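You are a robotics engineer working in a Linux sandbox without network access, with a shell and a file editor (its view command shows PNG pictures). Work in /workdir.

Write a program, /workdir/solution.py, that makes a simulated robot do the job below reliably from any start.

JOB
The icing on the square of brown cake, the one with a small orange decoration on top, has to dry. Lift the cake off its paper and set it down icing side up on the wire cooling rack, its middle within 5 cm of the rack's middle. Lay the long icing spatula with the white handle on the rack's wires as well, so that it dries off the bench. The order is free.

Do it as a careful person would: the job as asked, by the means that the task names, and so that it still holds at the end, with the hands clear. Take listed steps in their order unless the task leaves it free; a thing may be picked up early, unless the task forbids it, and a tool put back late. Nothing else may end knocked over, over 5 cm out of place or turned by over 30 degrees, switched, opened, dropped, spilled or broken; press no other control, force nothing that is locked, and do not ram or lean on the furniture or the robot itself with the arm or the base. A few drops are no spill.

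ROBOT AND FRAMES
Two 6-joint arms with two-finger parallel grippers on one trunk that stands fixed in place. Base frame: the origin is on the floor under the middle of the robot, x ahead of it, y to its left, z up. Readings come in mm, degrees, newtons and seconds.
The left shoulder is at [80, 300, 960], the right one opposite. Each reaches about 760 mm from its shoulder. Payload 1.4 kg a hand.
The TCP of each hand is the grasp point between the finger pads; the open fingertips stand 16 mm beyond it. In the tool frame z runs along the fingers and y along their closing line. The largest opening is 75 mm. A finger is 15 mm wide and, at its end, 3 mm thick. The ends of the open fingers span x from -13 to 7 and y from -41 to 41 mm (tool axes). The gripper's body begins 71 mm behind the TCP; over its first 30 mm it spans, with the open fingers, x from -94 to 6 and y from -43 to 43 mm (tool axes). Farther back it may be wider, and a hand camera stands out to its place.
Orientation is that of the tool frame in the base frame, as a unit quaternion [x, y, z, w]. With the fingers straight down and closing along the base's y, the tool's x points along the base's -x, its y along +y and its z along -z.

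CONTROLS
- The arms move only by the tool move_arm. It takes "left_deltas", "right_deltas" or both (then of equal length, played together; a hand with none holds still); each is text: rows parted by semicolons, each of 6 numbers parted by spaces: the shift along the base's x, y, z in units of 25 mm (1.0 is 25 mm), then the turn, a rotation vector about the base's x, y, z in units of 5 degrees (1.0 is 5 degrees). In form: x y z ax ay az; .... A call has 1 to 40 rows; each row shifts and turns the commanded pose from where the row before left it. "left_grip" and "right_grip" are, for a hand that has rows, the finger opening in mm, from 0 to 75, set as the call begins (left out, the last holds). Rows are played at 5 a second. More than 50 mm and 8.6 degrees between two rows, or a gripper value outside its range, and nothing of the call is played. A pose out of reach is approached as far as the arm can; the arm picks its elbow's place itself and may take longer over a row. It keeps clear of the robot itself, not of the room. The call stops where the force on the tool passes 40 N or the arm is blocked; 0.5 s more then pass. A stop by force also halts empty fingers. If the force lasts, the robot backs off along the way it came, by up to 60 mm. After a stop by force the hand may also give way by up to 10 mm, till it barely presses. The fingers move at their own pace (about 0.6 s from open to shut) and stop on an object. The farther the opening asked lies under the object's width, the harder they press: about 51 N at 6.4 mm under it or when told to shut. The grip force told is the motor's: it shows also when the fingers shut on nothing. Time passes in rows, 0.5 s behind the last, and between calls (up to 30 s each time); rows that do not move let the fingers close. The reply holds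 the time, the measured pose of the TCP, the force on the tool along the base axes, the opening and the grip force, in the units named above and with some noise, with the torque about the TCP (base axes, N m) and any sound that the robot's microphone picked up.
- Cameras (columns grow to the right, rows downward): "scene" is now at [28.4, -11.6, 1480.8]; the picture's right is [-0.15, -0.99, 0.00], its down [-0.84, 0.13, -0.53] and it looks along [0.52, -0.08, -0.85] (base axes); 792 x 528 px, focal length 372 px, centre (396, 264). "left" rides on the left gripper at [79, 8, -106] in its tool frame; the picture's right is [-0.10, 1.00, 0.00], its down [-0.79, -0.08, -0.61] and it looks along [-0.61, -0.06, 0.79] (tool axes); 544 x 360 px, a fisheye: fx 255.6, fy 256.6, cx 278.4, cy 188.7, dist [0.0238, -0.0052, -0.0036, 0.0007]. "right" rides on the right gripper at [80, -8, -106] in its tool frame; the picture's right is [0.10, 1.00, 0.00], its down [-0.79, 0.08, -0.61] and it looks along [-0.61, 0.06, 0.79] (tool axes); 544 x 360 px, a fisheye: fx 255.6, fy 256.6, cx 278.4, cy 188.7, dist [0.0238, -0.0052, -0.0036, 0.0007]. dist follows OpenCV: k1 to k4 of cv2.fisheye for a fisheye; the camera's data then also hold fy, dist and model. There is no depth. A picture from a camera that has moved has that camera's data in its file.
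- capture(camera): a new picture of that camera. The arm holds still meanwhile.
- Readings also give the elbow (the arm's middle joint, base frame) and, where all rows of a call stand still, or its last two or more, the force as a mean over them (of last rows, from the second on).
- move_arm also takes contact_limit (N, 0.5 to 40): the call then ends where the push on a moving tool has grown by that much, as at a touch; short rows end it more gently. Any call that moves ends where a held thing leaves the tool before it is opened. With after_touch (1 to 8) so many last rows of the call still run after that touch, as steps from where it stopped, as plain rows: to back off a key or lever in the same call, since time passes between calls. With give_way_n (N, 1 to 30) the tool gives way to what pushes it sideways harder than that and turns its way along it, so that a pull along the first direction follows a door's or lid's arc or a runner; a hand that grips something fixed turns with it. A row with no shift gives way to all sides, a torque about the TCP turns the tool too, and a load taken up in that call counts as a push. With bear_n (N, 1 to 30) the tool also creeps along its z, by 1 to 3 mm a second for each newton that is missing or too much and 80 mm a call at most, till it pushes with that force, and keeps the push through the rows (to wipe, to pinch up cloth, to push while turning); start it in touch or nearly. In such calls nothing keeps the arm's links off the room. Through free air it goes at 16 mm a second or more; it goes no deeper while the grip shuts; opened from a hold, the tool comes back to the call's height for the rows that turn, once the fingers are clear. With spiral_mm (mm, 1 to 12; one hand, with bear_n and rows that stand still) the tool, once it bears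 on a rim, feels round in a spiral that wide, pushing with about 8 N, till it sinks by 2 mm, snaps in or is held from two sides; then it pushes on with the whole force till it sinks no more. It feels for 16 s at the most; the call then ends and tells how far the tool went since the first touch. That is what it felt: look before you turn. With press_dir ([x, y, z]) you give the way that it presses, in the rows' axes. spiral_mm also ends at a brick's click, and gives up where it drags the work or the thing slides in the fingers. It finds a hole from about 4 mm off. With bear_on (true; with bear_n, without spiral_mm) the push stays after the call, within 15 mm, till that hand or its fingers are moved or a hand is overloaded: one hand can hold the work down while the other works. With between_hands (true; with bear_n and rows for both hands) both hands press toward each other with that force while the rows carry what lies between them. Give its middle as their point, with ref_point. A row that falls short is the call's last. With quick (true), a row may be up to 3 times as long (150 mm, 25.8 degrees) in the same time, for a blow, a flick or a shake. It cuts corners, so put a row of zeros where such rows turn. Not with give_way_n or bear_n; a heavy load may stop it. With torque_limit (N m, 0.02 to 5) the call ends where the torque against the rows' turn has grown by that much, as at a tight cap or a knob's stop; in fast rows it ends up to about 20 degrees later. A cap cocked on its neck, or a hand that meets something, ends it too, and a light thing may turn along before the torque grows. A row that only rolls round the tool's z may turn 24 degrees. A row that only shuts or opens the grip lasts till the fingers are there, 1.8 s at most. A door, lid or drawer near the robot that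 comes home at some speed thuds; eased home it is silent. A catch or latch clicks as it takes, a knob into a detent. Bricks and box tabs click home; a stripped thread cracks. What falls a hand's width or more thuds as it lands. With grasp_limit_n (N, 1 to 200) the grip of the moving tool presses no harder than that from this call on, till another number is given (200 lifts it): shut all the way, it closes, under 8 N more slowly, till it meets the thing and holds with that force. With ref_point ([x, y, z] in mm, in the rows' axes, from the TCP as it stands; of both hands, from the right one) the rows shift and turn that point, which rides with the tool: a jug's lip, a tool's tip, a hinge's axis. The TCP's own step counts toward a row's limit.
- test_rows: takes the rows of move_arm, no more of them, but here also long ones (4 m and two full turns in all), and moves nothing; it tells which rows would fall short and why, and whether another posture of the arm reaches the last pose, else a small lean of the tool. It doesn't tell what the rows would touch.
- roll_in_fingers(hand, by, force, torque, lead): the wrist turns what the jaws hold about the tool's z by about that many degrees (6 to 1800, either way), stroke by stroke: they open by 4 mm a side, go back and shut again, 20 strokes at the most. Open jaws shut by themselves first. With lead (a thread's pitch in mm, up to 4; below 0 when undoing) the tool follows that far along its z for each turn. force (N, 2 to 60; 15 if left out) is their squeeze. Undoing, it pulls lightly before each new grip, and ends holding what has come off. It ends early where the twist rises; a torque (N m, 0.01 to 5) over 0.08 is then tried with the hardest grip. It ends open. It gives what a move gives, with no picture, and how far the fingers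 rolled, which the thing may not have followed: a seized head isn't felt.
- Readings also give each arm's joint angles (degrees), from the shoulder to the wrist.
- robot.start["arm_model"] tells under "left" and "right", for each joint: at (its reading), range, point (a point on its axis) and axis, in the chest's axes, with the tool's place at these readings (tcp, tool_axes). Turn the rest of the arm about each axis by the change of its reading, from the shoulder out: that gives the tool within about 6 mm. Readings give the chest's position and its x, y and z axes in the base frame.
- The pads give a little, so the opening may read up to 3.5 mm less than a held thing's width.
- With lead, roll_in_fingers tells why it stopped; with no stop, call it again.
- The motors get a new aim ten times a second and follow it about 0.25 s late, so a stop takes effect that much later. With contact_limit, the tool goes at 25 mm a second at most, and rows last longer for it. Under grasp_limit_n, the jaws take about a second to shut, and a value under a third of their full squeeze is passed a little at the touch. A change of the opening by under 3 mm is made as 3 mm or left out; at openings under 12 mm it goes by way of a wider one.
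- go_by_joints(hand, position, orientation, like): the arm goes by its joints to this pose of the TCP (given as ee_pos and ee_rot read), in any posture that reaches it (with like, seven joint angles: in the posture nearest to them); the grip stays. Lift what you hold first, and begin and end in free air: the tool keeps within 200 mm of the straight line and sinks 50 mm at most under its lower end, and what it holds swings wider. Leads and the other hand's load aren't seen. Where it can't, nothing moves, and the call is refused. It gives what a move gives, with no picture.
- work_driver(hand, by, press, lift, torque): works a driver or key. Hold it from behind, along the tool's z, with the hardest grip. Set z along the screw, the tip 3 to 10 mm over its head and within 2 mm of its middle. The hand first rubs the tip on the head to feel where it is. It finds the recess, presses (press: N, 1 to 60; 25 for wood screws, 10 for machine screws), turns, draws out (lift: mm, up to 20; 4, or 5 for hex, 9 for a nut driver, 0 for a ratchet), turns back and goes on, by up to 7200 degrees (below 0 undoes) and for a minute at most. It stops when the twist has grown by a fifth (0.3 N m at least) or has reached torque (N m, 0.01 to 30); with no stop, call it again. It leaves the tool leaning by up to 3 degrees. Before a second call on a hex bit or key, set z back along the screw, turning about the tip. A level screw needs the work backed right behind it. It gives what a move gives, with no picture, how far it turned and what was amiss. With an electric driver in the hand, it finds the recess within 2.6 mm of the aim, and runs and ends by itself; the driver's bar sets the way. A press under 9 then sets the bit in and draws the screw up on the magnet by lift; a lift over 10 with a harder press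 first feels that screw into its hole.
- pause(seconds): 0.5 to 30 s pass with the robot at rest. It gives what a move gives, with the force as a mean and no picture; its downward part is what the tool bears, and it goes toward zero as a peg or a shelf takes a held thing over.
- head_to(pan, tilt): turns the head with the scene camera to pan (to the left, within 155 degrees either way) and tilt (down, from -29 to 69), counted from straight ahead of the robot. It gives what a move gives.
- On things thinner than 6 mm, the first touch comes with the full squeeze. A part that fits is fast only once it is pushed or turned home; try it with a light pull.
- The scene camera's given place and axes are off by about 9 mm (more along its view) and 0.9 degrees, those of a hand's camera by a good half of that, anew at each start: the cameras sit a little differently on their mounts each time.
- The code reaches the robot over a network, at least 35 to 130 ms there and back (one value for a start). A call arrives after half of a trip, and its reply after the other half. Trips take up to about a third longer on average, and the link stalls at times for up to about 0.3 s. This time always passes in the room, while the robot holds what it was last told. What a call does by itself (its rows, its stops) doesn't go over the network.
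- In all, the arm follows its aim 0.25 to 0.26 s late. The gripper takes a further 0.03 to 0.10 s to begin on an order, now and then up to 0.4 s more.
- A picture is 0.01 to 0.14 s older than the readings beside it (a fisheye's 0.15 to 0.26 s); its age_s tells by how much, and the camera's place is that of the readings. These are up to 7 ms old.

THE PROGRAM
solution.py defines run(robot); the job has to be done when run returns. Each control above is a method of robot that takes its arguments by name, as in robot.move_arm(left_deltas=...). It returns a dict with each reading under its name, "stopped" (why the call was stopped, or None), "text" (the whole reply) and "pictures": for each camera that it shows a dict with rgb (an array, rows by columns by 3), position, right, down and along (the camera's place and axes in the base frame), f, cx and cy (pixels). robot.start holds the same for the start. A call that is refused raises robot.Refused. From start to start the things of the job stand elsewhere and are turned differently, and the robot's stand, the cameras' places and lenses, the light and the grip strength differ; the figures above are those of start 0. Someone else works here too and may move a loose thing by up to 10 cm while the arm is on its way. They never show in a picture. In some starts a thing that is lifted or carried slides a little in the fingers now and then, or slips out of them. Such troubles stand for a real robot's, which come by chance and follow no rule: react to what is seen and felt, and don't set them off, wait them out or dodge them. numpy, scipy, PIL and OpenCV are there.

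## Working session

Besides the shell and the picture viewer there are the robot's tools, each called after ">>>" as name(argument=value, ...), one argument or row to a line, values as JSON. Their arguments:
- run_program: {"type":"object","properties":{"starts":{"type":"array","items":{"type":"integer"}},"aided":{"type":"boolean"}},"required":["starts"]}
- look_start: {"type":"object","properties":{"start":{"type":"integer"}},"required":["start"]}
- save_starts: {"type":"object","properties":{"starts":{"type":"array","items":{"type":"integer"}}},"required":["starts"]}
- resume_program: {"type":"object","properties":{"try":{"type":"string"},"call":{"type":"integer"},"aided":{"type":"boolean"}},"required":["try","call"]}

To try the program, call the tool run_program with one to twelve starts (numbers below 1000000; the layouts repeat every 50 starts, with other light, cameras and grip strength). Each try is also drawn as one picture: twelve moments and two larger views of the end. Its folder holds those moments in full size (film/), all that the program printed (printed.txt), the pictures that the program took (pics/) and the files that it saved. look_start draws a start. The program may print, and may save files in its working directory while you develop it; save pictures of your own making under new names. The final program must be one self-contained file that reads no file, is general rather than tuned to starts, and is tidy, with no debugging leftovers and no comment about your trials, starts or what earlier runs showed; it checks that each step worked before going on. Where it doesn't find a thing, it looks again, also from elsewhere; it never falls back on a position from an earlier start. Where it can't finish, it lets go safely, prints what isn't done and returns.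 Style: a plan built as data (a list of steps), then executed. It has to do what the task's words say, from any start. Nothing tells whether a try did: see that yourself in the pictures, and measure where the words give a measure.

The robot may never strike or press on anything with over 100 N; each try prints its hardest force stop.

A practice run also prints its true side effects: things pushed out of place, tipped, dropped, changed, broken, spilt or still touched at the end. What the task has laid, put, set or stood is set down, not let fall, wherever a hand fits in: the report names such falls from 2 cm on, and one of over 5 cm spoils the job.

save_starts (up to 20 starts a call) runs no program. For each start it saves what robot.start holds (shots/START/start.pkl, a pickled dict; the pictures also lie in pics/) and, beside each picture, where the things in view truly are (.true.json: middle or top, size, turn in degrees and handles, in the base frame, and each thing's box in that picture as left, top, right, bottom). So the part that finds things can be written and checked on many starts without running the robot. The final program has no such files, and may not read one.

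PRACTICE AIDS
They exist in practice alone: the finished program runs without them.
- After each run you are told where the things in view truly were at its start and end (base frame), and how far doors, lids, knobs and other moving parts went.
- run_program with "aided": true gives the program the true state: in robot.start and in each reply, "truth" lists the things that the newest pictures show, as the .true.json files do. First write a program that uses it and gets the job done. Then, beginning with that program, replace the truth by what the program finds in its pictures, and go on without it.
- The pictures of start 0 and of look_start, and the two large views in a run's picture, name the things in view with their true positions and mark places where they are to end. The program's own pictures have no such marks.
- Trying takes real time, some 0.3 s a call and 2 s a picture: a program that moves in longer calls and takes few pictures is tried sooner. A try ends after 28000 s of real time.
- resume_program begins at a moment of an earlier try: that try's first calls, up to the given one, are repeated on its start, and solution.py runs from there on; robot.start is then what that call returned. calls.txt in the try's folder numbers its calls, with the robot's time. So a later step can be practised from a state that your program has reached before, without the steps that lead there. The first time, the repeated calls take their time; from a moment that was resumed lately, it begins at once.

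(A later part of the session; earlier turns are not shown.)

>>> run_program(
  starts=[8,15,27,6],
  aided=true,
)

```text
start 8: the program crashed; ended at 206 s after 149 calls; force stops 0; side effects: none; picture: runs/013_start8/film.png
truly, at the start (base frame, mm): pumpkin cake middle [773.0, 403.0, 925.0]; cooling rack top [621.0, 49.0, 918.0], turned 110.0 degrees; icing spatula middle [552.0, -288.0, 915.0], turned -20.0 degrees; cooling rack middle [621.0, 49.0, 909.0], turned 110.0 degrees
truly, at the end (base frame, mm): pumpkin cake middle [765.0, 400.0, 925.0]; cooling rack top [621.0, 49.0, 918.0], turned 110.0 degrees; icing spatula middle [552.0, -288.0, 915.0], turned -20.0 degrees; cinnamon roll middle [502.0, 789.0, 929.0]
left hand): the held thing left the tool; the commanded pose is now the measured one
draw_near: stopped in row 3 (left hand): the held thing left the tool; the commanded pose is now the measured one
draw_near: stopped in row 3 (left hand): the held thing left the tool; the commanded pose is now the measured one
choose_way: no hand can bring the cake onto the rack
Traceback (most recent call last):
  File "solution.py", line 1069, in run
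    def run(robot): _run(_R(robot))
                    ~~~~^^^^^^^^^^^
  File "solution.py", line 1020, in run
    if not all(perform(robot, getattr(transfer, step)) for step in task.steps):
           ~~~^^^^^^^^^^^^^^^^^^^^^^^^^^^^^^^^^^^^^^^^^^^^^^^^^^^^^^^^^^^^^^^^
  File "solution.py", line 1020, in <genexpr>
    if not all(perform(robot, getattr(transfer, step)) for step in task.steps):
               ~~~~~~~^^^^^^^^^^^^^^^^^^^^^^^^^^^^^^^^
  File "solution.py", line 1049, in perform
    ok = _perform(robot, action)
  File "solution.py", line 1003, in perform
    action()
    ~~~~~~^^
  File "solution.py", line 748, in choose_hand
    self.choose(way for sighting, yaw in product(sightings, (0, 180)) for way in self.ways(sighting, yaw, 50))
    ~~~~~~~~~~~^^^^^^^^^^^^^^^^^^^^^^^^^^^^^^^^^^^^^^^^^^^^^^^^^^^^^^^^^^^^^^^^^^^^^^^^^^^^^^^^^^^^^^^^^^^^^^^
  File "solution.py", line 1035, in g
    r = f(self, *a, **k); after(self, r, *a); return r
  File "solution.py", line 740, in choose
    way = min(ways, key=lambda way: way.cost, default=None)
  File "solution.py", line 748, in <genexpr>
    self.choose(way for sighting, yaw in product(sightings, (0, 180)) for way in self.ways(sighting, yaw, 50))
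                                                                                 ~~~~~~~~~^^^^^^^^^^^^^^^^^^^
  File "solution.py", line 969, in ways
    grips = [grip for grip in grips if sighting.shortfall(grip, 0.0, 45.0) <= doubt and self.views(sighting, grip)]
                                                                                        ~~~~~~~~~~^^^^^^^^^^^^^^^^
  File "solution.py", line 737, in views
    return [(back, up) for back, up in self.VIEWS if np.isfinite(sighting.shortfall(grip, back - grip.back, up))]
                           ^^^^^^^^
ValueError: too many values to unpack (expected 2)

start 15: the program crashed; ended at 230 s after 159 calls; force stops 0; side effects: none; picture: runs/013_start15/film.png
truly, at the start (base frame, mm): pumpkin cake middle [773.0, 203.0, 925.0]; cooling rack top [663.0, -167.0, 918.0], turned 165.0 degrees; icing spatula middle [570.0, -402.0, 915.0], turned -3.0 degrees; cinnamon roll middle [502.0, 589.0, 929.0]; flour sack middle [455.0, 390.0, 553.0], turned -90.0 degrees; cooling rack middle [663.0, -167.0, 909.0], turned 165.0 degrees
truly, at the end (base frame, mm): pumpkin cake middle [768.0, 204.0, 925.0]; cooling rack top [663.0, -167.0, 918.0], turned 165.0 degrees; icing spatula middle [570.0, -402.0, 915.0], turned -3.0 degrees; cinnamon roll middle [502.0, 589.0, 929.0]; cinnamon roll middle [505.0, 733.0, 929.0]
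row 2 (left hand): the held thing left the tool; the commanded pose is now the measured one
draw_near: stopped in row 3 (left hand): the held thing left the tool; the commanded pose is now the measured one
draw_near: stopped in row 3 (left hand): the held thing left the tool; the commanded pose is now the measured one
take: the fingers have not closed on the cake
Traceback (most recent call last):
  File "solution.py", line 1069, in run
    def run(robot): _run(_R(robot))
                    ~~~~^^^^^^^^^^^
  File "solution.py", line 1020, in run
    if not all(perform(robot, getattr(transfer, step)) for step in task.steps):
           ~~~^^^^^^^^^^^^^^^^^^^^^^^^^^^^^^^^^^^^^^^^^^^^^^^^^^^^^^^^^^^^^^^^
  File "solution.py", line 1020, in <genexpr>
    if not all(perform(robot, getattr(transfer, step)) for step in task.steps):
               ~~~~~~~^^^^^^^^^^^^^^^^^^^^^^^^^^^^^^^^
  File "solution.py", line 1049, in perform
    ok = _perform(robot, action)
  File "solution.py", line 1003, in perform
    action()
    ~~~~~~^^
  File "solution.py", line 748, in choose_hand
    self.choose(way for sighting, yaw in product(sightings, (0, 180)) for way in self.ways(sighting, yaw, 50))
    ~~~~~~~~~~~^^^^^^^^^^^^^^^^^^^^^^^^^^^^^^^^^^^^^^^^^^^^^^^^^^^^^^^^^^^^^^^^^^^^^^^^^^^^^^^^^^^^^^^^^^^^^^^
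  File "solution.py", line 1035, in g
    r = f(self, *a, **k); after(self, r, *a); return r
  File "solution.py", line 740, in choose
    way = min(ways, key=lambda way: way.cost, default=None)
  File "solution.py", line 748, in <genexpr>
    self.choose(way for sighting, yaw in product(sightings, (0, 180)) for way in self.ways(sighting, yaw, 50))
                                                                                 ~~~~~~~~~^^^^^^^^^^^^^^^^^^^
  File "solution.py", line 969, in ways
    grips = [grip for grip in grips if sighting.shortfall(grip, 0.0, 45.0) <= doubt and self.views(sighting, grip)]
                                                                                        ~~~~~~~~~~^^^^^^^^^^^^^^^^
  File "solution.py", line 737, in views
    return [(back, up) for back, up in self.VIEWS if np.isfinite(sighting.shortfall(grip, back - grip.back, up))]
                           ^^^^^^^^
ValueError: too many values to unpack (expected 2)

start 27: the program crashed; ended at 217 s after 153 calls; force stops 0; side effects: none; picture: runs/013_start27/film.png
truly, at the start (base frame, mm): pumpkin cake middle [773.0, 303.0, 925.0]; cooling rack top [619.0, -11.0, 918.0], turned 94.0 degrees; icing spatula middle [408.0, -333.0, 915.0], turned -100.0 degrees; flour sack middle [455.0, 490.0, 553.0], turned -90.0 degrees; cooling rack middle [619.0, -11.0, 909.0], turned 94.0 degrees; cinnamon roll middle [502.0, 689.0, 929.0]
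truly, at the end (base frame, mm): pumpkin cake middle [780.0, 304.0, 925.0]; cooling rack top [619.0, -11.0, 918.0], turned 94.0 degrees; icing spatula middle [408.0, -333.0, 915.0], turned -100.0 degrees; cinnamon roll middle [502.0, 689.0, 929.0]
is now the measured one
draw_near: stopped in row 3 (left hand): the held thing left the tool; the commanded pose is now the measured one
draw_near: stopped in row 3 (left hand): the held thing left the tool; the commanded pose is now the measured one
draw_near: stopped in row 2 (left hand): the held thing left the tool; the commanded pose is now the measured one
Traceback (most recent call last):
  File "solution.py", line 1069, in run
    def run(robot): _run(_R(robot))
                    ~~~~^^^^^^^^^^^
  File "solution.py", line 1020, in run
    if not all(perform(robot, getattr(transfer, step)) for step in task.steps):
           ~~~^^^^^^^^^^^^^^^^^^^^^^^^^^^^^^^^^^^^^^^^^^^^^^^^^^^^^^^^^^^^^^^^
  File "solution.py", line 1020, in <genexpr>
    if not all(perform(robot, getattr(transfer, step)) for step in task.steps):
               ~~~~~~~^^^^^^^^^^^^^^^^^^^^^^^^^^^^^^^^
  File "solution.py", line 1049, in perform
    ok = _perform(robot, action)
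  File "solution.py", line 1003, in perform
    action()
    ~~~~~~^^
  File "solution.py", line 748, in choose_hand
    self.choose(way for sighting, yaw in product(sightings, (0, 180)) for way in self.ways(sighting, yaw, 50))
    ~~~~~~~~~~~^^^^^^^^^^^^^^^^^^^^^^^^^^^^^^^^^^^^^^^^^^^^^^^^^^^^^^^^^^^^^^^^^^^^^^^^^^^^^^^^^^^^^^^^^^^^^^^
  File "solution.py", line 1035, in g
    r = f(self, *a, **k); after(self, r, *a); return r
  File "solution.py", line 740, in choose
    way = min(ways, key=lambda way: way.cost, default=None)
  File "solution.py", line 748, in <genexpr>
    self.choose(way for sighting, yaw in product(sightings, (0, 180)) for way in self.ways(sighting, yaw, 50))
                                                                                 ~~~~~~~~~^^^^^^^^^^^^^^^^^^^
  File "solution.py", line 969, in ways
    grips = [grip for grip in grips if sighting.shortfall(grip, 0.0, 45.0) <= doubt and self.views(sighting, grip)]
                                                                                        ~~~~~~~~~~^^^^^^^^^^^^^^^^
  File "solution.py", line 737, in views
    return [(back, up) for back, up in self.VIEWS if np.isfinite(sighting.shortfall(grip, back - grip.back, up))]
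                           ^^^^^^^^
ValueError: too many values to unpack (expected 2)

start 6: the program crashed; ended at 68 s after 46 calls; force stops 0; side effects: none; picture: runs/013_start6/film.png
truly, at the start (base frame, mm): pumpkin cake middle [773.0, 353.0, 925.0]; cooling rack top [666.0, -46.0, 918.0], turned 118.0 degrees; icing spatula middle [570.0, -346.0, 915.0], turned -1.0 degrees; flour sack middle [455.0, 540.0, 553.0], turned -90.0 degrees; cooling rack middle [666.0, -46.0, 909.0], turned 118.0 degrees
truly, at the end (base frame, mm): pumpkin cake middle [677.0, -53.0, 942.0]; cooling rack top [666.0, -46.0, 918.0], turned 118.0 degrees; icing spatula middle [570.0, -346.0, 915.0], turned -1.0 degrees; cinnamon roll middle [502.0, 739.0, 929.0]
Traceback (most recent call last):
  File "solution.py", line 1069, in run
    def run(robot): _run(_R(robot))
                    ~~~~^^^^^^^^^^^
  File "solution.py", line 1020, in run
    if not all(perform(robot, getattr(transfer, step)) for step in task.steps):
           ~~~^^^^^^^^^^^^^^^^^^^^^^^^^^^^^^^^^^^^^^^^^^^^^^^^^^^^^^^^^^^^^^^^
  File "solution.py", line 1020, in <genexpr>
    if not all(perform(robot, getattr(transfer, step)) for step in task.steps):
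               ~~~~~~~^^^^^^^^^^^^^^^^^^^^^^^^^^^^^^^^
  File "solution.py", line 1049, in perform
    ok = _perform(robot, action)
  File "solution.py", line 1003, in perform
    action()
    ~~~~~~^^
  File "solution.py", line 748, in choose_hand
    self.choose(way for sighting, yaw in product(sightings, (0, 180)) for way in self.ways(sighting, yaw, 50))
    ~~~~~~~~~~~^^^^^^^^^^^^^^^^^^^^^^^^^^^^^^^^^^^^^^^^^^^^^^^^^^^^^^^^^^^^^^^^^^^^^^^^^^^^^^^^^^^^^^^^^^^^^^^
  File "solution.py", line 1035, in g
    r = f(self, *a, **k); after(self, r, *a); return r
  File "solution.py", line 740, in choose
    way = min(ways, key=lambda way: way.cost, default=None)
  File "solution.py", line 748, in <genexpr>
    self.choose(way for sighting, yaw in product(sightings, (0, 180)) for way in self.ways(sighting, yaw, 50))
                                                                                 ~~~~~~~~~^^^^^^^^^^^^^^^^^^^
  File "solution.py", line 969, in ways
    grips = [grip for grip in grips if sighting.shortfall(grip, 0.0, 45.0) <= doubt and self.views(sighting, grip)]
                                                                                        ~~~~~~~~~~^^^^^^^^^^^^^^^^
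  File "solution.py", line 737, in views
    return [(back, up) for back, up in self.VIEWS if np.isfinite(sighting.shortfall(grip, back - grip.back, up))]
                           ^^^^^^^^
ValueError: too many values to unpack (expected 2)
```

```bash
cd /workdir; ls dev; wc -l dev/*.py; cat dev/build.sh; cat dev/head.py dev/p_arm.py
```

```text
base.py
build.sh
cam.py
d.sh
head.py
kin.py
lib.py
list.py
m0.png
m1.png
m2.png
m3.png
m4.png
m5.png
mont.py
p_arm.py
p_arm_old.py
p_cam.py
p_hand.py
p_scene.py
p_task.py
t1.py
t10.py
t11.py
t12.py
t13.py
t14.py
t15.py
t16.py
t17.py
t18.py
t19.py
t2.py
t20.py
t21.py
t22.py
t23.py
t3.py
t4.py
t5.py
t6.py
t7.py
t8.py
t9.py
v.png
x_collect.py
x_dbg.py
x_paper.py
x_phys.py
x_reach.py
x_spat.py
x_util.py
   35 dev/base.py
   13 dev/cam.py
   44 dev/head.py
   39 dev/kin.py
   29 dev/lib.py
   21 dev/list.py
   12 dev/mont.py
  186 dev/p_arm.py
  184 dev/p_arm_old.py
   35 dev/p_cam.py
  218 dev/p_hand.py
  163 dev/p_scene.py
  377 dev/p_task.py
   17 dev/t1.py
   16 dev/t10.py
   14 dev/t11.py
   13 dev/t12.py
    4 dev/t13.py
   17 dev/t14.py
    7 dev/t15.py
   20 dev/t16.py
    8 dev/t17.py
    8 dev/t18.py
   19 dev/t19.py
   15 dev/t2.py
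   23 dev/t20.py
   22 dev/t21.py
    7 dev/t22.py
   11 dev/t23.py
   22 dev/t3.py
   14 dev/t4.py
   33 dev/t5.py
   10 dev/t6.py
   33 dev/t7.py
   19 dev/t8.py
   36 dev/t9.py
   41 dev/x_collect.py
   46 dev/x_dbg.py
   21 dev/x_paper.py
   34 dev/x_phys.py
   20 dev/x_reach.py
   28 dev/x_spat.py
   20 dev/x_util.py
 1954 total
cd /workdir; cat dev/head.py dev/p_arm.py dev/p_cam.py dev/p_scene.py dev/p_hand.py dev/p_task.py $@ > solution.py; python3 -m py_compile solution.py; wc -l solution.py
"""Set the iced cake on the middle of the cooling rack and lay the spatula beside it.

The head camera finds the things and checks the results. Each hand's camera,
calibrated on its own fingers, guides the last centimetres. PLAN, at the end of
the file, lists the steps; run() executes them.
"""
from collections import namedtuple
from copy import copy
from itertools import islice, product

import cv2
import numpy as np
from scipy.spatial.transform import Rotation

# The workplace and its things, in mm.
BENCH_Z = 900.0
RACK_Z = BENCH_Z + 18.0
RACK_HALF = (200.0, 130.0)
CAKE_HALF = (38.0, 33.5)
CAKE_HEIGHT = 43.0
CRUMB_HEIGHT = 33.5                  # the brown part, under the icing
DECORATION_HEIGHT = 53.0             # of its middle
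DECORATION_RADII = (16.0, 16.0, 10.0)
SPATULA_HALF = (165.0, 14.0)
SPATULA_LINE = np.linspace(-165.0, 165.0, 23)
HANDLE_SPAN = (-165.0, -38.0)        # along the spatula, from the blade's heel toward its tip
HANDLE_HEIGHTS = (12.0, 23.0)        # of its outline at these two ends
HANDLE_HALF_WIDTH = 13.0
BLADE_TIP_HEIGHT = 13.0
SPATULA_HEIGHT = 32.0

# The hands, in mm and newtons.
OPEN = 75.0
CAMERA_IN_TOOL = np.array([80.0, 0.0, -106.0])
CAMERA_CLEARANCE = 18.0              # from the camera's middle to what lies under it
CAKE_SQUEEZE = 5.0
SPATULA_SQUEEZE = 40.0
SPATULA_GRIP = np.array([-54.0, 0.0, 23.0])
FINGER_ROOM = 35.0                   # that a finger takes up beside the handle's middle
TRAVEL_Z = BENCH_Z + 150.0           # an empty hand passes over everything at this height
HOVER = 27.0                         # carrying height over the rack
MOST_DRAW = 30.0                     # how far the cake may be drawn into reach, with its paper


# ---------------------------------------------------------------- geometry

UP = np.array([0.0, 0.0, 1.0])
FINGERS_DOWN = np.diag([-1.0, 1.0, -1.0])


def heading(yaw):
    """Level unit vector at a yaw in degrees."""
    return np.array([np.cos(np.radians(yaw)), np.sin(np.radians(yaw)), 0.0])


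def bearing(vector):
    return np.degrees(np.arctan2(vector[1], vector[0]))


def wrap(angle, period=360.0):
    return (angle + period / 2) % period - period / 2


def turn(rotvec):
    """Rotation matrix of a rotation vector in degrees."""
    return cv2.Rodrigues(np.radians(np.asarray(rotvec, float)))[0]


def turn_between(start, end):
    """Rotation vector in degrees that takes one orientation to another."""
    return Rotation.from_matrix(end @ start.T).as_rotvec(degrees=True)


def tool_axes(yaw, pitch):
    """Fingers lean by pitch from straight down toward yaw and close on a level line."""
    return turn([0, 0, yaw]) @ turn([0, -pitch, 0]) @ FINGERS_DOWN


def at_height(point, z):
    return np.array([point[0], point[1], z], float)


class Failed(Exception):
    """A step did not have the result that it should."""


def require(condition, otherwise):
    if not condition:
        raise Failed(otherwise)


# -------------------------------------------------------------------- arms

class Arm:
    """One arm: its kinematics, and straight moves that make up for joint friction.

    Its joints are swing, shoulder, elbow, and the wrist's pitch, yaw and roll.
    """

    SHOULDER_OFFSET, UPPER_ARM, FOREARM, WRIST = 20.0, 264.0, 252.3, 74.0
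    TCP_FROM_WRIST = np.array([44.0, 0.0, 166.5])
    STRAIGHT_ELBOW = 13.8
    LOW = np.array([-140.0, -86.0, 22.0, -86.0, -86.0, -116.0])      # a straighter elbow shakes
    HIGH = np.array([140.0, 116.0, 170.0, 86.0, 86.0, 116.0])
    SPARE = np.array([4.0, 4.0, 9.0, 4.0, 4.0, 4.0])                 # what a plan keeps off these limits
    FRICTION_LAG = np.array([0.17, 0.62, 0.5, 0.36, 0.28, 0.24])     # how far a joint trails its aim
    DROOP = np.array([0.0, 0.25, 0.27, 0.55, 0.0, 0.0])              # per newton that the hand carries

    def __init__(self, robot, side):
        self.robot, self.side = robot, side
        self.outward = 1 if side == "left" else -1
        self.shoulder = np.array([60.0, 300.0 * self.outward, 960.0])
        self.read(robot.start)
        self.aim = self.inverse(self.pos, self.rot)
        self.lag, self.load = self.FRICTION_LAG.copy(), 0.0

    def read(self, reply):
        self.pos = np.array(reply[self.side + "_ee_pos"])
        self.rot = Rotation.from_quat(reply[self.side + "_ee_rot"]).as_matrix()
        self.posture = list(reply[self.side + "_joint angles"])
        self.width = reply[self.side + "_grip_width"]

    def forward(self, joints):
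        plane = turn(joints[0] * UP)
        leans = np.cumsum(joints[1:4]) - [0, self.STRAIGHT_ELBOW, 0]
        links = [turn([0, lean, 0]) @ UP for lean in leans]
        wrist = np.dot([self.UPPER_ARM, self.FOREARM, self.WRIST], links) + [self.SHOULDER_OFFSET, 0, 0]
        rot = plane @ Rotation.from_euler("YXZ", [leans[2] - 180, *joints[4:]], degrees=True).as_matrix() @ FINGERS_DOWN
        return self.shoulder + plane @ wrist + rot @ self.TCP_FROM_WRIST, rot

    def inverse(self, pos, rot):
        """Joint angles for a pose; only the elbow is kept to its limit."""
        wrist = pos - rot @ self.TCP_FROM_WRIST - self.shoulder
        plane = turn(bearing(wrist) * UP)
        pitch, yaw, roll = Rotation.from_matrix(plane.T @ rot @ FINGERS_DOWN).as_euler("YXZ", degrees=True)
        out, _, up = wrist @ plane + self.WRIST * turn([0, pitch, 0]) @ UP - [self.SHOULDER_OFFSET, 0, 0]
        a, b = self.UPPER_ARM, self.FOREARM
        bend = np.degrees(np.arccos(np.clip((out ** 2 + up ** 2 - a ** 2 - b ** 2) / (2 * a * b), -1, 1)))
        bend = max(bend, self.LOW[2] - self.STRAIGHT_ELBOW)
        shoulder = bearing([up, out]) - bearing(b * heading(bend) + [a, 0, 0])
        elbow = bend + self.STRAIGHT_ELBOW
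        return np.array([bearing(wrist), shoulder, elbow, pitch + 180 - shoulder - elbow, yaw, roll])

    def reaches(self, pos, rot):
        joints = self.inverse(pos, rot)
        return np.all((self.LOW + self.SPARE < joints) & (joints < self.HIGH - self.SPARE))

    def move(self, pos, rot, step=25.0, **options):
        """Go along a straight line, `step` mm to a row, each joint's aim leading it by its lag."""
        shift, swing = pos - self.pos, turn_between(self.rot, rot)
        count = int(max(np.linalg.norm(shift), 6 * np.linalg.norm(swing)) / step) + 1
        joints, droop = self.inverse(self.pos, self.rot), self.load * self.DROOP
        lead, aims = np.clip(self.aim + droop - joints, -self.lag, self.lag), []
        for part in np.arange(1, count + 1) / count:
            ahead = np.clip(self.inverse(self.pos + part * shift, turn(part * swing) @ self.rot), self.LOW, self.HIGH)
            change, joints = ahead - joints, ahead
            moving = np.clip(np.abs(change) / (0.2 * self.FRICTION_LAG), 0, 1) ** 2
            lead = lead + moving * (np.sign(change) * self.lag - lead)
            rows = int(np.abs(change).max() / (0.4 * step)) + 1
            aims += [joints + lead - droop - change * left / rows for left in reversed(range(rows))]
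        self.play(aims, **options)
        swing_short = np.sign(change[0]) * (joints - self.inverse(self.pos, self.rot))[0]
        self.lag[0] = np.clip(self.lag[0] + 0.4 * moving[0] * swing_short, 0.04, 0.5)

    def settle(self, pos, rot, step=15.0, within=4.0, **options):
        """Move, then correct until the readings show the hand there."""
        self.move(pos, rot, step, **options)
        trim = np.zeros(3)
        for _ in range(4):
            if np.linalg.norm(pos - self.pos) < within:
                break
            trim += np.clip(0.4 * (pos - self.pos), -3, 3)
            self.move(pos + trim, rot, 5.0)
        require(np.linalg.norm(pos - self.pos) < 15, f"the {self.side} hand does not get to its place")

    def relax(self):
        """Aim at where the arm is, so that it neither carries nor presses."""
        self.load = 0.0
        self.play([self.inverse(self.pos, self.rot)])

    def grip(self, opening, **options):
        """Set the fingers and wait until they stand still."""
        self.play([], still=3, grip=opening, **options)
        for _ in range(5):
            before = self.width
            self.play([])
            if abs(self.width - before) < 0.6:
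                break

    def play(self, aims, still=1, grip=None, **options):
        """Send joint aims as rows of tool motion, and keep track of the aim that is left."""
        poses = [self.forward(self.aim)]
        for aim in aims:
            (start, axes), (end, end_axes) = poses[-1], self.forward(aim)
            swing = turn_between(axes, end_axes)
            count = int(max(np.linalg.norm(end - start) / 45, np.linalg.norm(swing) / 8)) + 1
            poses += [(start + part * (end - start), turn(part * swing) @ axes)
                      for part in np.arange(1, count + 1) / count]
        poses += poses[-1:] * still
        rows = [np.r_[(b[0] - a[0]) / 25, turn_between(a[1], b[1]) / 5] for a, b in zip(poses, poses[1:])]
        if grip is not None:
            options[self.side + "_grip"] = grip
        for first in range(0, len(rows), 40):
            options[self.side + "_deltas"] = "; ".join(" ".join(f"{v:.4f}" for v in row)
                                                       for row in rows[first:first + 40])
            reply = self.robot.move_arm(**options)
            self.read(reply)
            if reply["stopped"]:
                self.aim = self.inverse(self.pos, self.rot)
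                raise Failed(reply["stopped"])
        self.aim = aims[-1] if aims else self.aim

    def rise(self, height, step):
        """Go straight up, and back only as far as the arm's reach demands."""
        backward = heading(bearing(self.rot[:, 0]))
        above = [self.pos + height * UP + back * backward for back in range(0, 80, 2)]
        self.move(next((pos for pos in above if self.reaches(pos, self.rot)), above[0]), self.rot, step)

    def park(self):
        """Go aside, out of the head camera's view, and end with an aim that is known exactly."""
        pos, rot = np.array([240.0, 460.0 * self.outward, TRAVEL_Z]), tool_axes(35 * self.outward, 15)
        if np.linalg.norm(self.pos - pos) < 10:
            return
        self.load = 0.0
        if self.pos[2] < TRAVEL_Z - 25:
            self.rise(TRAVEL_Z - self.pos[2], 25.0)
        self.move(pos, rot, 35.0, grip=OPEN)
        self.read(self.robot.go_by_joints(hand=self.side, position=pos.tolist(), like=self.posture,
                                          orientation=Rotation.from_matrix(rot).as_quat().tolist()))
        self.aim = self.inverse(pos, rot)
```

```bash
cd /workdir; cat dev/p_task.py
```

```text
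# --------------------------------------------------------------- the steps

Way = namedtuple("Way", "cost sighting grip route")       # route: the places that a thing passes, to its last


class Job:
    """The robot's parts, and where the head last saw the things (None: not found)."""

    SCORES = {"rack": (0.35, 0.45), "cake": (0.72, 0.8), "spatula": (0.64, 0.75)}      # enough, and sure

    def __init__(self, robot):
        self.head = Head(robot)
        self.hands = [Hand(robot, "left"), Hand(robot, "right")]
        self.places = dict.fromkeys(self.SCORES)
        self.draw_left = MOST_DRAW

    def find(self, *names, gazes=None):
        """Look for these things, from one gaze after another until each is seen clearly."""
        found = {}
        for overview in islice(self.head.overviews(), gazes):
            for name in names:
                rack = found.get("rack", self.places["rack"])
                place = overview.rack() if name == "rack" else getattr(overview, name)(rack)
                if place.score > (found[name].score if name in found else self.SCORES[name][0]):
                    found[name] = place
            names = [name for name in names if name not in found or found[name].score < self.SCORES[name][1]]
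            if not names:
                break
        self.places.update(found)
        return found

    def survey(self):
        """Clear the view and look for everything afresh."""
        self.places = dict.fromkeys(self.SCORES)
        for hand in self.hands:
            hand.park()
        self.find("rack", "cake", "spatula")

    def floor(self, point):
        """The height of what lies under a point or close beside it."""
        rack, spatula = self.places["rack"], self.places["spatula"]
        if spatula and outside(spatula, SPATULA_HALF, point) < 25:
            return spatula.pos[2] + SPATULA_HEIGHT
        return RACK_Z if outside(rack, RACK_HALF, point) < 20 else BENCH_Z

    def cake_is_placed(self):
        rack, cake = self.places["rack"], self.places["cake"]
        return bool(rack and cake and apart(rack.pos, cake.pos) < 42)

    def spatula_is_placed(self):
        rack, cake, spatula = (self.places[name] for name in ("rack", "cake", "spatula"))
        return bool(rack and spatula and np.all(spatula_margins(spatula, rack, cake) > (-15, 10, -110, 0, -np.inf)))


def spatula_margins(spatula, rack, cake):
    """How far its butt, heel and tip lie within the rack's rim, and it and the fingers on it from the cake."""
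    within = -outside(rack, RACK_HALF, along(spatula, [-SPATULA_HALF[0], 0.0, SPATULA_HALF[0]]))
    if cake is None:
        return np.r_[within, np.inf, np.inf]
    line = np.r_[SPATULA_GRIP[0], SPATULA_LINE]
    away = outside(cake, CAKE_HALF, along(spatula, line))
    return np.r_[within, away.min() - SPATULA_HALF[1], away[0] - FINGER_ROOM]


class Transfer:
    """The steps that moving the cake and moving the spatula have in common.

    A subclass gives NAME, WEIGHT, OPENING, edges, VIEWS (back, up) and ways().
    """

    def __init__(self, job):
        self.job = job
        self.hand = self.sighting = self.grip = self.route = None
        self.held_width = None

    def pose(self, back=0.0, up=0.0):
        return self.sighting.tool_pose(self.grip, back, up)

    def stand_off(self, back, up=0.0):
        """The pose `back` mm short of the grip's point, or as near to that as the arm reaches."""
        back -= self.grip.back
        more = self.sighting.shortfall(self.grip, back, up)
        return self.pose(back + (more if np.isfinite(more) else 0.0), up)

    def look(self, span):
        require(self.sighting.look(span), f"the hand's camera does not show the {self.NAME} where it was")

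    def views(self, sighting, grip):
        return [(back, up) for back, up in self.VIEWS if np.isfinite(sighting.shortfall(grip, back - grip.back, up))]

    def choose(self, ways):
        way = min(ways, key=lambda way: way.cost, default=None)
        require(way, f"no hand can bring the {self.NAME} onto the rack")
        self.hand, self.sighting, self.grip, self.route = way.sighting.hand, way.sighting, way.grip, way.route

    def choose_hand(self):
        for name in ("rack", self.NAME):
            require(self.job.places[name], f"the {name} is not to be seen")
        sightings = [Sighting(hand, self.edges, self.job.places[self.NAME]) for hand in self.job.hands]
        self.choose(way for sighting, yaw in product(sightings, (0, 180)) for way in self.ways(sighting, yaw, 50))

    def measure(self):
        """Find the thing with the hand's camera, and bring the head's view into line with that."""
        first, *others = self.views(self.sighting, self.grip)
        pos, rot = self.stand_off(*first)
        self.hand.move(at_height(pos, TRAVEL_Z), rot, 30)
        self.hand.settle(pos, rot)
        self.look(60)
        seen, at_first = self.job.find(self.NAME, gazes=1), self.sighting.place
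        for view in others:
            self.hand.settle(*self.stand_off(*view))
            self.look(20)
        if seen and apart(at_first.pos, self.sighting.place.pos) < 20:
            self.job.head.learn(seen[self.NAME].pos, self.sighting.place.pos)
        self.job.find("rack", "cake", "spatula", gazes=1)

    def choose_way(self):
        self.choose(self.ways(self.sighting, self.grip.yaw, 0))

    def close(self, opening, squeeze, widths):
        self.hand.grip(opening, grasp_limit_n=squeeze)
        require(widths[0] < self.hand.width < widths[1], f"the fingers have not closed on the {self.NAME}")
        self.held_width, self.hand.load = self.hand.width, self.WEIGHT

    def holds(self):
        return self.held_width is not None and self.hand.width > self.held_width - 6

    def go_holding(self, up, step):
        self.hand.settle(*self.stand_off(self.grip.back, up), step=step, within=7)
        require(self.holds(), f"the {self.NAME} has slipped out of the fingers")

    def lift(self):
        self.go_holding(RACK_Z + HOVER - self.sighting.level, 5)

    def carry(self):
        for place in self.route:
            self.sighting = self.sighting.moved_to(place)
            self.go_holding(HOVER, 14)

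    def lower(self, poses):
        """Go down until the hand stays above its aim by more than the lost weight accounts for."""
        for pos, rot in poses:
            self.hand.move(pos, rot, 4)
            if self.hand.pos[2] - pos[2] > 4 + 5 * self.WEIGHT:
                self.held_width = None
                return
        raise Failed(f"nothing bears the {self.NAME}")

    def set_down(self):
        self.lower(self.pose(0.0, up) for up in range(0, -50, -4))

    def let_go(self):
        self.hand.relax()
        self.hand.grip(np.clip(self.hand.width, self.OPENING, OPEN))
        self.hand.rise(45.0, 5.0)

    def give_up(self):
        """Set down what is still held where it is, and get the hand clear."""
        if self.hand is None:
            return
        self.hand.play([], still=5)
        if self.holds():
            self.lower([(self.hand.pos - down * UP, self.hand.rot) for down in range(5, 150, 5)])
        self.let_go()


class CakeTransfer(Transfer):
    """The cake barely fits between the fingers, and it may stand at the end of the arm's reach.

    A flatter hand reaches farther, but has to grip higher to keep its camera off the bench.
    """

    NAME, WEIGHT, OPENING, edges = "cake", 1.5, OPEN, staticmethod(cake_edges)
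    VIEWS = [(270, 55), (165, 60), (100, 35)]
    GRIPS = [(56, 10), (58, 14), (60, 18), (45, 6), (35, 4)]         # pitch and back, the best first
    SHALLOWEST = 46

    def grip_at(self, place, yaw, pitch, back):
        """The lowest grip at this pitch for which the camera passes over all that is in its way."""
        behind, _, over = tool_axes(0, pitch) @ CAMERA_IN_TOOL
        floor = max(self.job.floor(place.pos + (behind - off) * heading(place.yaw + yaw)) for off in (0, 35, 70))
        height = max(24.0, max(floor - place.pos[2], 0) + CAMERA_CLEARANCE - over)
        return Grip(height * UP, yaw, pitch, back)

    def target(self, sighting, grip):
        """The rack's middle, or the nearest place to it from which the other hand can go on."""
        rack, hand = self.job.places["rack"], sighting.hand
        other = next(other for other in self.job.hands if other is not hand)
        for offset in sorted(product(range(-144, 145, 8), range(-72, 73, 8), [0]), key=np.linalg.norm):
            pos = rack.pos + turn(rack.yaw * UP) @ offset
            for twist in (0, 15, -15, 30, -30, 45, -45):
                place = Place(pos, bearing(pos - hand.shoulder) + twist - grip.yaw)
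                farther = place._replace(pos=pos + 25 * heading(bearing(pos - other.shoulder)))
                if (sighting.moved_to(place).reaches(grip, 0.0, 12.0) and self.has_room(place, grip)
                        and (apart(pos, rack.pos) < 30 or Sighting(other, self.edges, farther).reaches(grip))):
                    return place
        return None

    def has_room(self, place, grip):
        spatula = self.job.places["spatula"]
        return (self.grip_at(place, *grip[1:]).at[2] <= grip.at[2]
                and (spatula is None or outside(spatula, SPATULA_HALF, place.pos) > 60))

    def ways(self, sighting, yaw, doubt):
        for rank, (pitch, back) in enumerate(self.GRIPS):
            grip = self.grip_at(sighting.place, yaw, pitch, back)
            draw = sighting.shortfall(grip)
            if grip.at[2] < 36 and draw <= self.job.draw_left + doubt and self.views(sighting, grip):
                target = self.target(sighting, grip)
                if target:
                    cost = apart(target.pos, self.job.places["rack"].pos) + 0.02 * draw ** 2 + 6 * rank
                    yield Way(cost, sighting, grip, [target])

    def line_up(self):
        """Centre the open fingers just before the cake's near face."""
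        for tolerance in np.linspace(0.8, 1.8, 8):
            self.hand.settle(*self.stand_off(CAKE_HALF[0] + 23, 1.0), step=6)
            self.look(12)
            error = self.stand_off(CAKE_HALF[0] + 23, 1.0)[0] - self.hand.pos
            if abs(error @ heading(self.sighting.place.yaw + 90)) < tolerance and abs(error[2]) < 4:
                return
        raise Failed("the fingers do not line up with the cake")

    def reach_round(self):
        """Slide the fingers along the cake's sides, checking first that their tips have passed its corners."""
        for back in (self.SHALLOWEST, self.grip.back):
            before = self.sighting.place.pos
            if back == self.grip.back or apart(self.hand.pos, before) > back + 8:
                self.hand.settle(*self.stand_off(back), step=3)
                self.look(12)
                require(apart(self.sighting.place.pos, before) < 6, "a finger pushes the cake")

    def draw_near(self):
        """If the grip is out of reach, take the cake lightly by its near end and draw it closer."""
        grip, draw = self.grip, self.sighting.shortfall(self.grip)
        if draw > 12:
            self.grip = self.grip_at(self.sighting.place, grip.yaw, *max(self.GRIPS))
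        self.line_up()
        for _ in range(3):
            draw = min(self.sighting.shortfall(grip), self.job.draw_left)
            if draw <= 3:
                break
            self.reach_round()
            self.hand.grip(56, grasp_limit_n=CAKE_SQUEEZE)
            start, place = self.hand.pos, self.sighting.place
            self.hand.move(start - (draw + 2) * heading(place.yaw + grip.yaw) + 2 * UP, self.hand.rot, 3)
            self.hand.grip(OPEN)
            self.sighting = self.sighting.moved_to(place._replace(pos=place.pos + at_height(self.hand.pos - start, 0)))
            self.sighting.loosen([5, 2, 0, 0, 0, 3, 0, 0, 0])
            self.look(20)
            self.job.draw_left = max(self.job.draw_left - apart(place.pos, self.sighting.place.pos), 0)
        self.grip = grip
        require(grip.back + self.sighting.shortfall(grip) < 27, "the cake stays out of reach")

    def take(self):
        self.close(42, CAKE_SQUEEZE, (49, 68))

    def check_rack(self):
        """Follow the rack if it has been moved meanwhile."""
        before = self.job.places["rack"]
        if self.job.find("rack", gazes=1) and apart(self.job.places["rack"].pos, before.pos) > 12:
            self.route = [self.target(self.sighting, self.grip)]
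            require(self.route[0], "the rack is out of reach")
            self.carry()


class SpatulaTransfer(Transfer):
    """The spatula is held at the front of its handle, and laid lengthwise beside the cake."""

    NAME, OPENING, edges = "spatula", 45.0, staticmethod(spatula_edges)
    VIEWS = [(20, 115, 60), (0, 45, 16)]
    LEAST_MARGINS = np.array([15, 25, -85, 15, 10])
    GOOD_MARGINS = np.array([30, 38, 20, 28, 22])

    def targets(self, start):
        """List (cost, place, direction away from the cake), the best first.

        On the rack the blade's tip may stand out. Last come places on the bench
        where the spatula points ahead, to be taken up again with a better grip.
        """
        rack, cake = self.job.places["rack"], self.job.places["cake"]
        targets = []
        for yaw, aside, ahead in product(rack.yaw + np.arange(0, 360, 6), (78, 90, 104, 125), range(-30, 91, 15)):
            for outward in (heading(yaw + 90), heading(yaw - 90)):
                place = Place(rack.pos + aside * outward + ahead * heading(yaw), yaw)
                margins = spatula_margins(place, rack, cake)
                if np.all(margins > self.LEAST_MARGINS):
                    lack = np.maximum(self.GOOD_MARGINS - margins, 0)
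                    cost = lack @ (3, 3, 2, 5, 3) + 0.3 * abs(wrap(yaw - start.yaw)) + 0.05 * apart(start.pos, place.pos)
                    targets.append((cost, place, outward))
        for butt, yaw in product(along(start, [-SPATULA_HALF[0], -80.0, 0.0]), (0, -20, 20)):
            place = Place(at_height(butt + (SPATULA_HALF[0] + 30) * heading(yaw), BENCH_Z), yaw)
            if abs(wrap(start.yaw)) > 45 and outside(rack, RACK_HALF, along(place, SPATULA_LINE)).min() > 40:
                targets.append((1000 + abs(yaw), place, np.zeros(3)))
        return sorted(targets, key=lambda target: target[0])

    def routes(self, start, target, outward):
        """Yield (cost, places on the way): low, to come in beside the cake, or else over it."""
        for off in (30, 70, 120):
            yield 0.1 * off, [target._replace(pos=target.pos + off * outward)]
        yield 200, [place._replace(pos=at_height(place.pos, RACK_Z + 70)) for place in (start, target)]

    def is_free(self, sighting, grip, route):
        """Whether the arm can follow a route, with the spatula well beside the cake or over it."""
        rack, cake = self.job.places["rack"], self.job.places["cake"]
        gap = min(32, spatula_margins(sighting.place, rack, cake)[3:].min())
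        for (start, end), part in product(zip([sighting.place, *route], route), np.linspace(1, 0.1, 12)):
            held = (1 - part) * along(start, grip.at[0]) + part * along(end, grip.at[0])
            yaw = start.yaw + part * wrap(end.yaw - start.yaw)
            place = Place(at_height(held - grip.at[0] * heading(yaw), end.pos[2]), yaw, roll=part * end.roll)
            if not sighting.moved_to(place).reaches(grip, 0.0, HOVER):
                return False
            if end.pos[2] <= RACK_Z and spatula_margins(place, rack, cake)[3:].min() < gap:
                return False
        return True

    def ways(self, sighting, yaw, doubt):
        """Yield ever better ways. A flatter hand, a grip farther back and a slight roll add reach."""
        start, least = sighting.place, np.inf
        grips = [Grip(SPATULA_GRIP - [back, 0, 0], yaw, pitch, 0.0) for back in (0, 25) for pitch in (35, 44, 51, 15)]
        grips = [grip for grip in grips if sighting.shortfall(grip, 0.0, 45.0) <= doubt and self.views(sighting, grip)]
        for (cost, place, outward), grip, roll in product(self.targets(start) if grips else [], grips, (0, 10, -10)):
            cost += 0.5 * abs(grip.pitch - 35) + 2 * (SPATULA_GRIP[0] - grip.at[0]) + 2 * abs(roll) + 0.3 * yaw
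            target = place._replace(roll=roll)
            if cost < least and sighting.moved_to(target).reaches(grip, 0.0, HOVER):
                for detour, route in self.routes(start, target, outward):
                    if cost + detour < least and self.is_free(sighting, grip, route):
                        least = cost + detour
                        yield Way(least, sighting, grip, [*route, target])

    def take(self):
        self.hand.settle(*self.pose(0.0, 25), step=10)
        self.look(12)
        self.hand.settle(*self.pose(), step=4, grip=55)
        self.close(0, SPATULA_SQUEEZE, (17, 33))


# ---------------------------------------------------------------- the plan

Task = namedtuple("Task", "goal is_done transfer steps")

PLAN = [
    Task("the cake stands icing side up on the middle of the rack", Job.cake_is_placed, CakeTransfer,
         ["choose_hand", "measure", "choose_way", "draw_near", "reach_round", "take", "lift", "carry",
          "check_rack", "set_down", "let_go"]),
    Task("the spatula lies on the rack's wires", Job.spatula_is_placed, SpatulaTransfer,
         ["choose_hand", "measure", "choose_way", "take", "lift", "carry", "set_down", "let_go"]),
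]
ATTEMPTS = 5


def perform(robot, action):
    """Run one step; tell why, if it fails."""
    try:
        action()
    except (Failed, robot.Refused) as trouble:
        print(f"{action.__name__}: {trouble}")
        return False
    return True


def run(robot):
    job = Job(robot)
    attempts = {task.goal: ATTEMPTS for task in PLAN}
    while True:
        perform(robot, job.survey)
        task = next((task for task in PLAN if attempts[task.goal] and not task.is_done(job)), None)
        if task is None:
            break
        attempts[task.goal] -= 1
        transfer = task.transfer(job)
        if not all(perform(robot, getattr(transfer, step)) for step in task.steps):
            perform(robot, transfer.give_up)
    for task in PLAN:
        print("done:" if task.is_done(job) else "NOT done:", task.goal)
```

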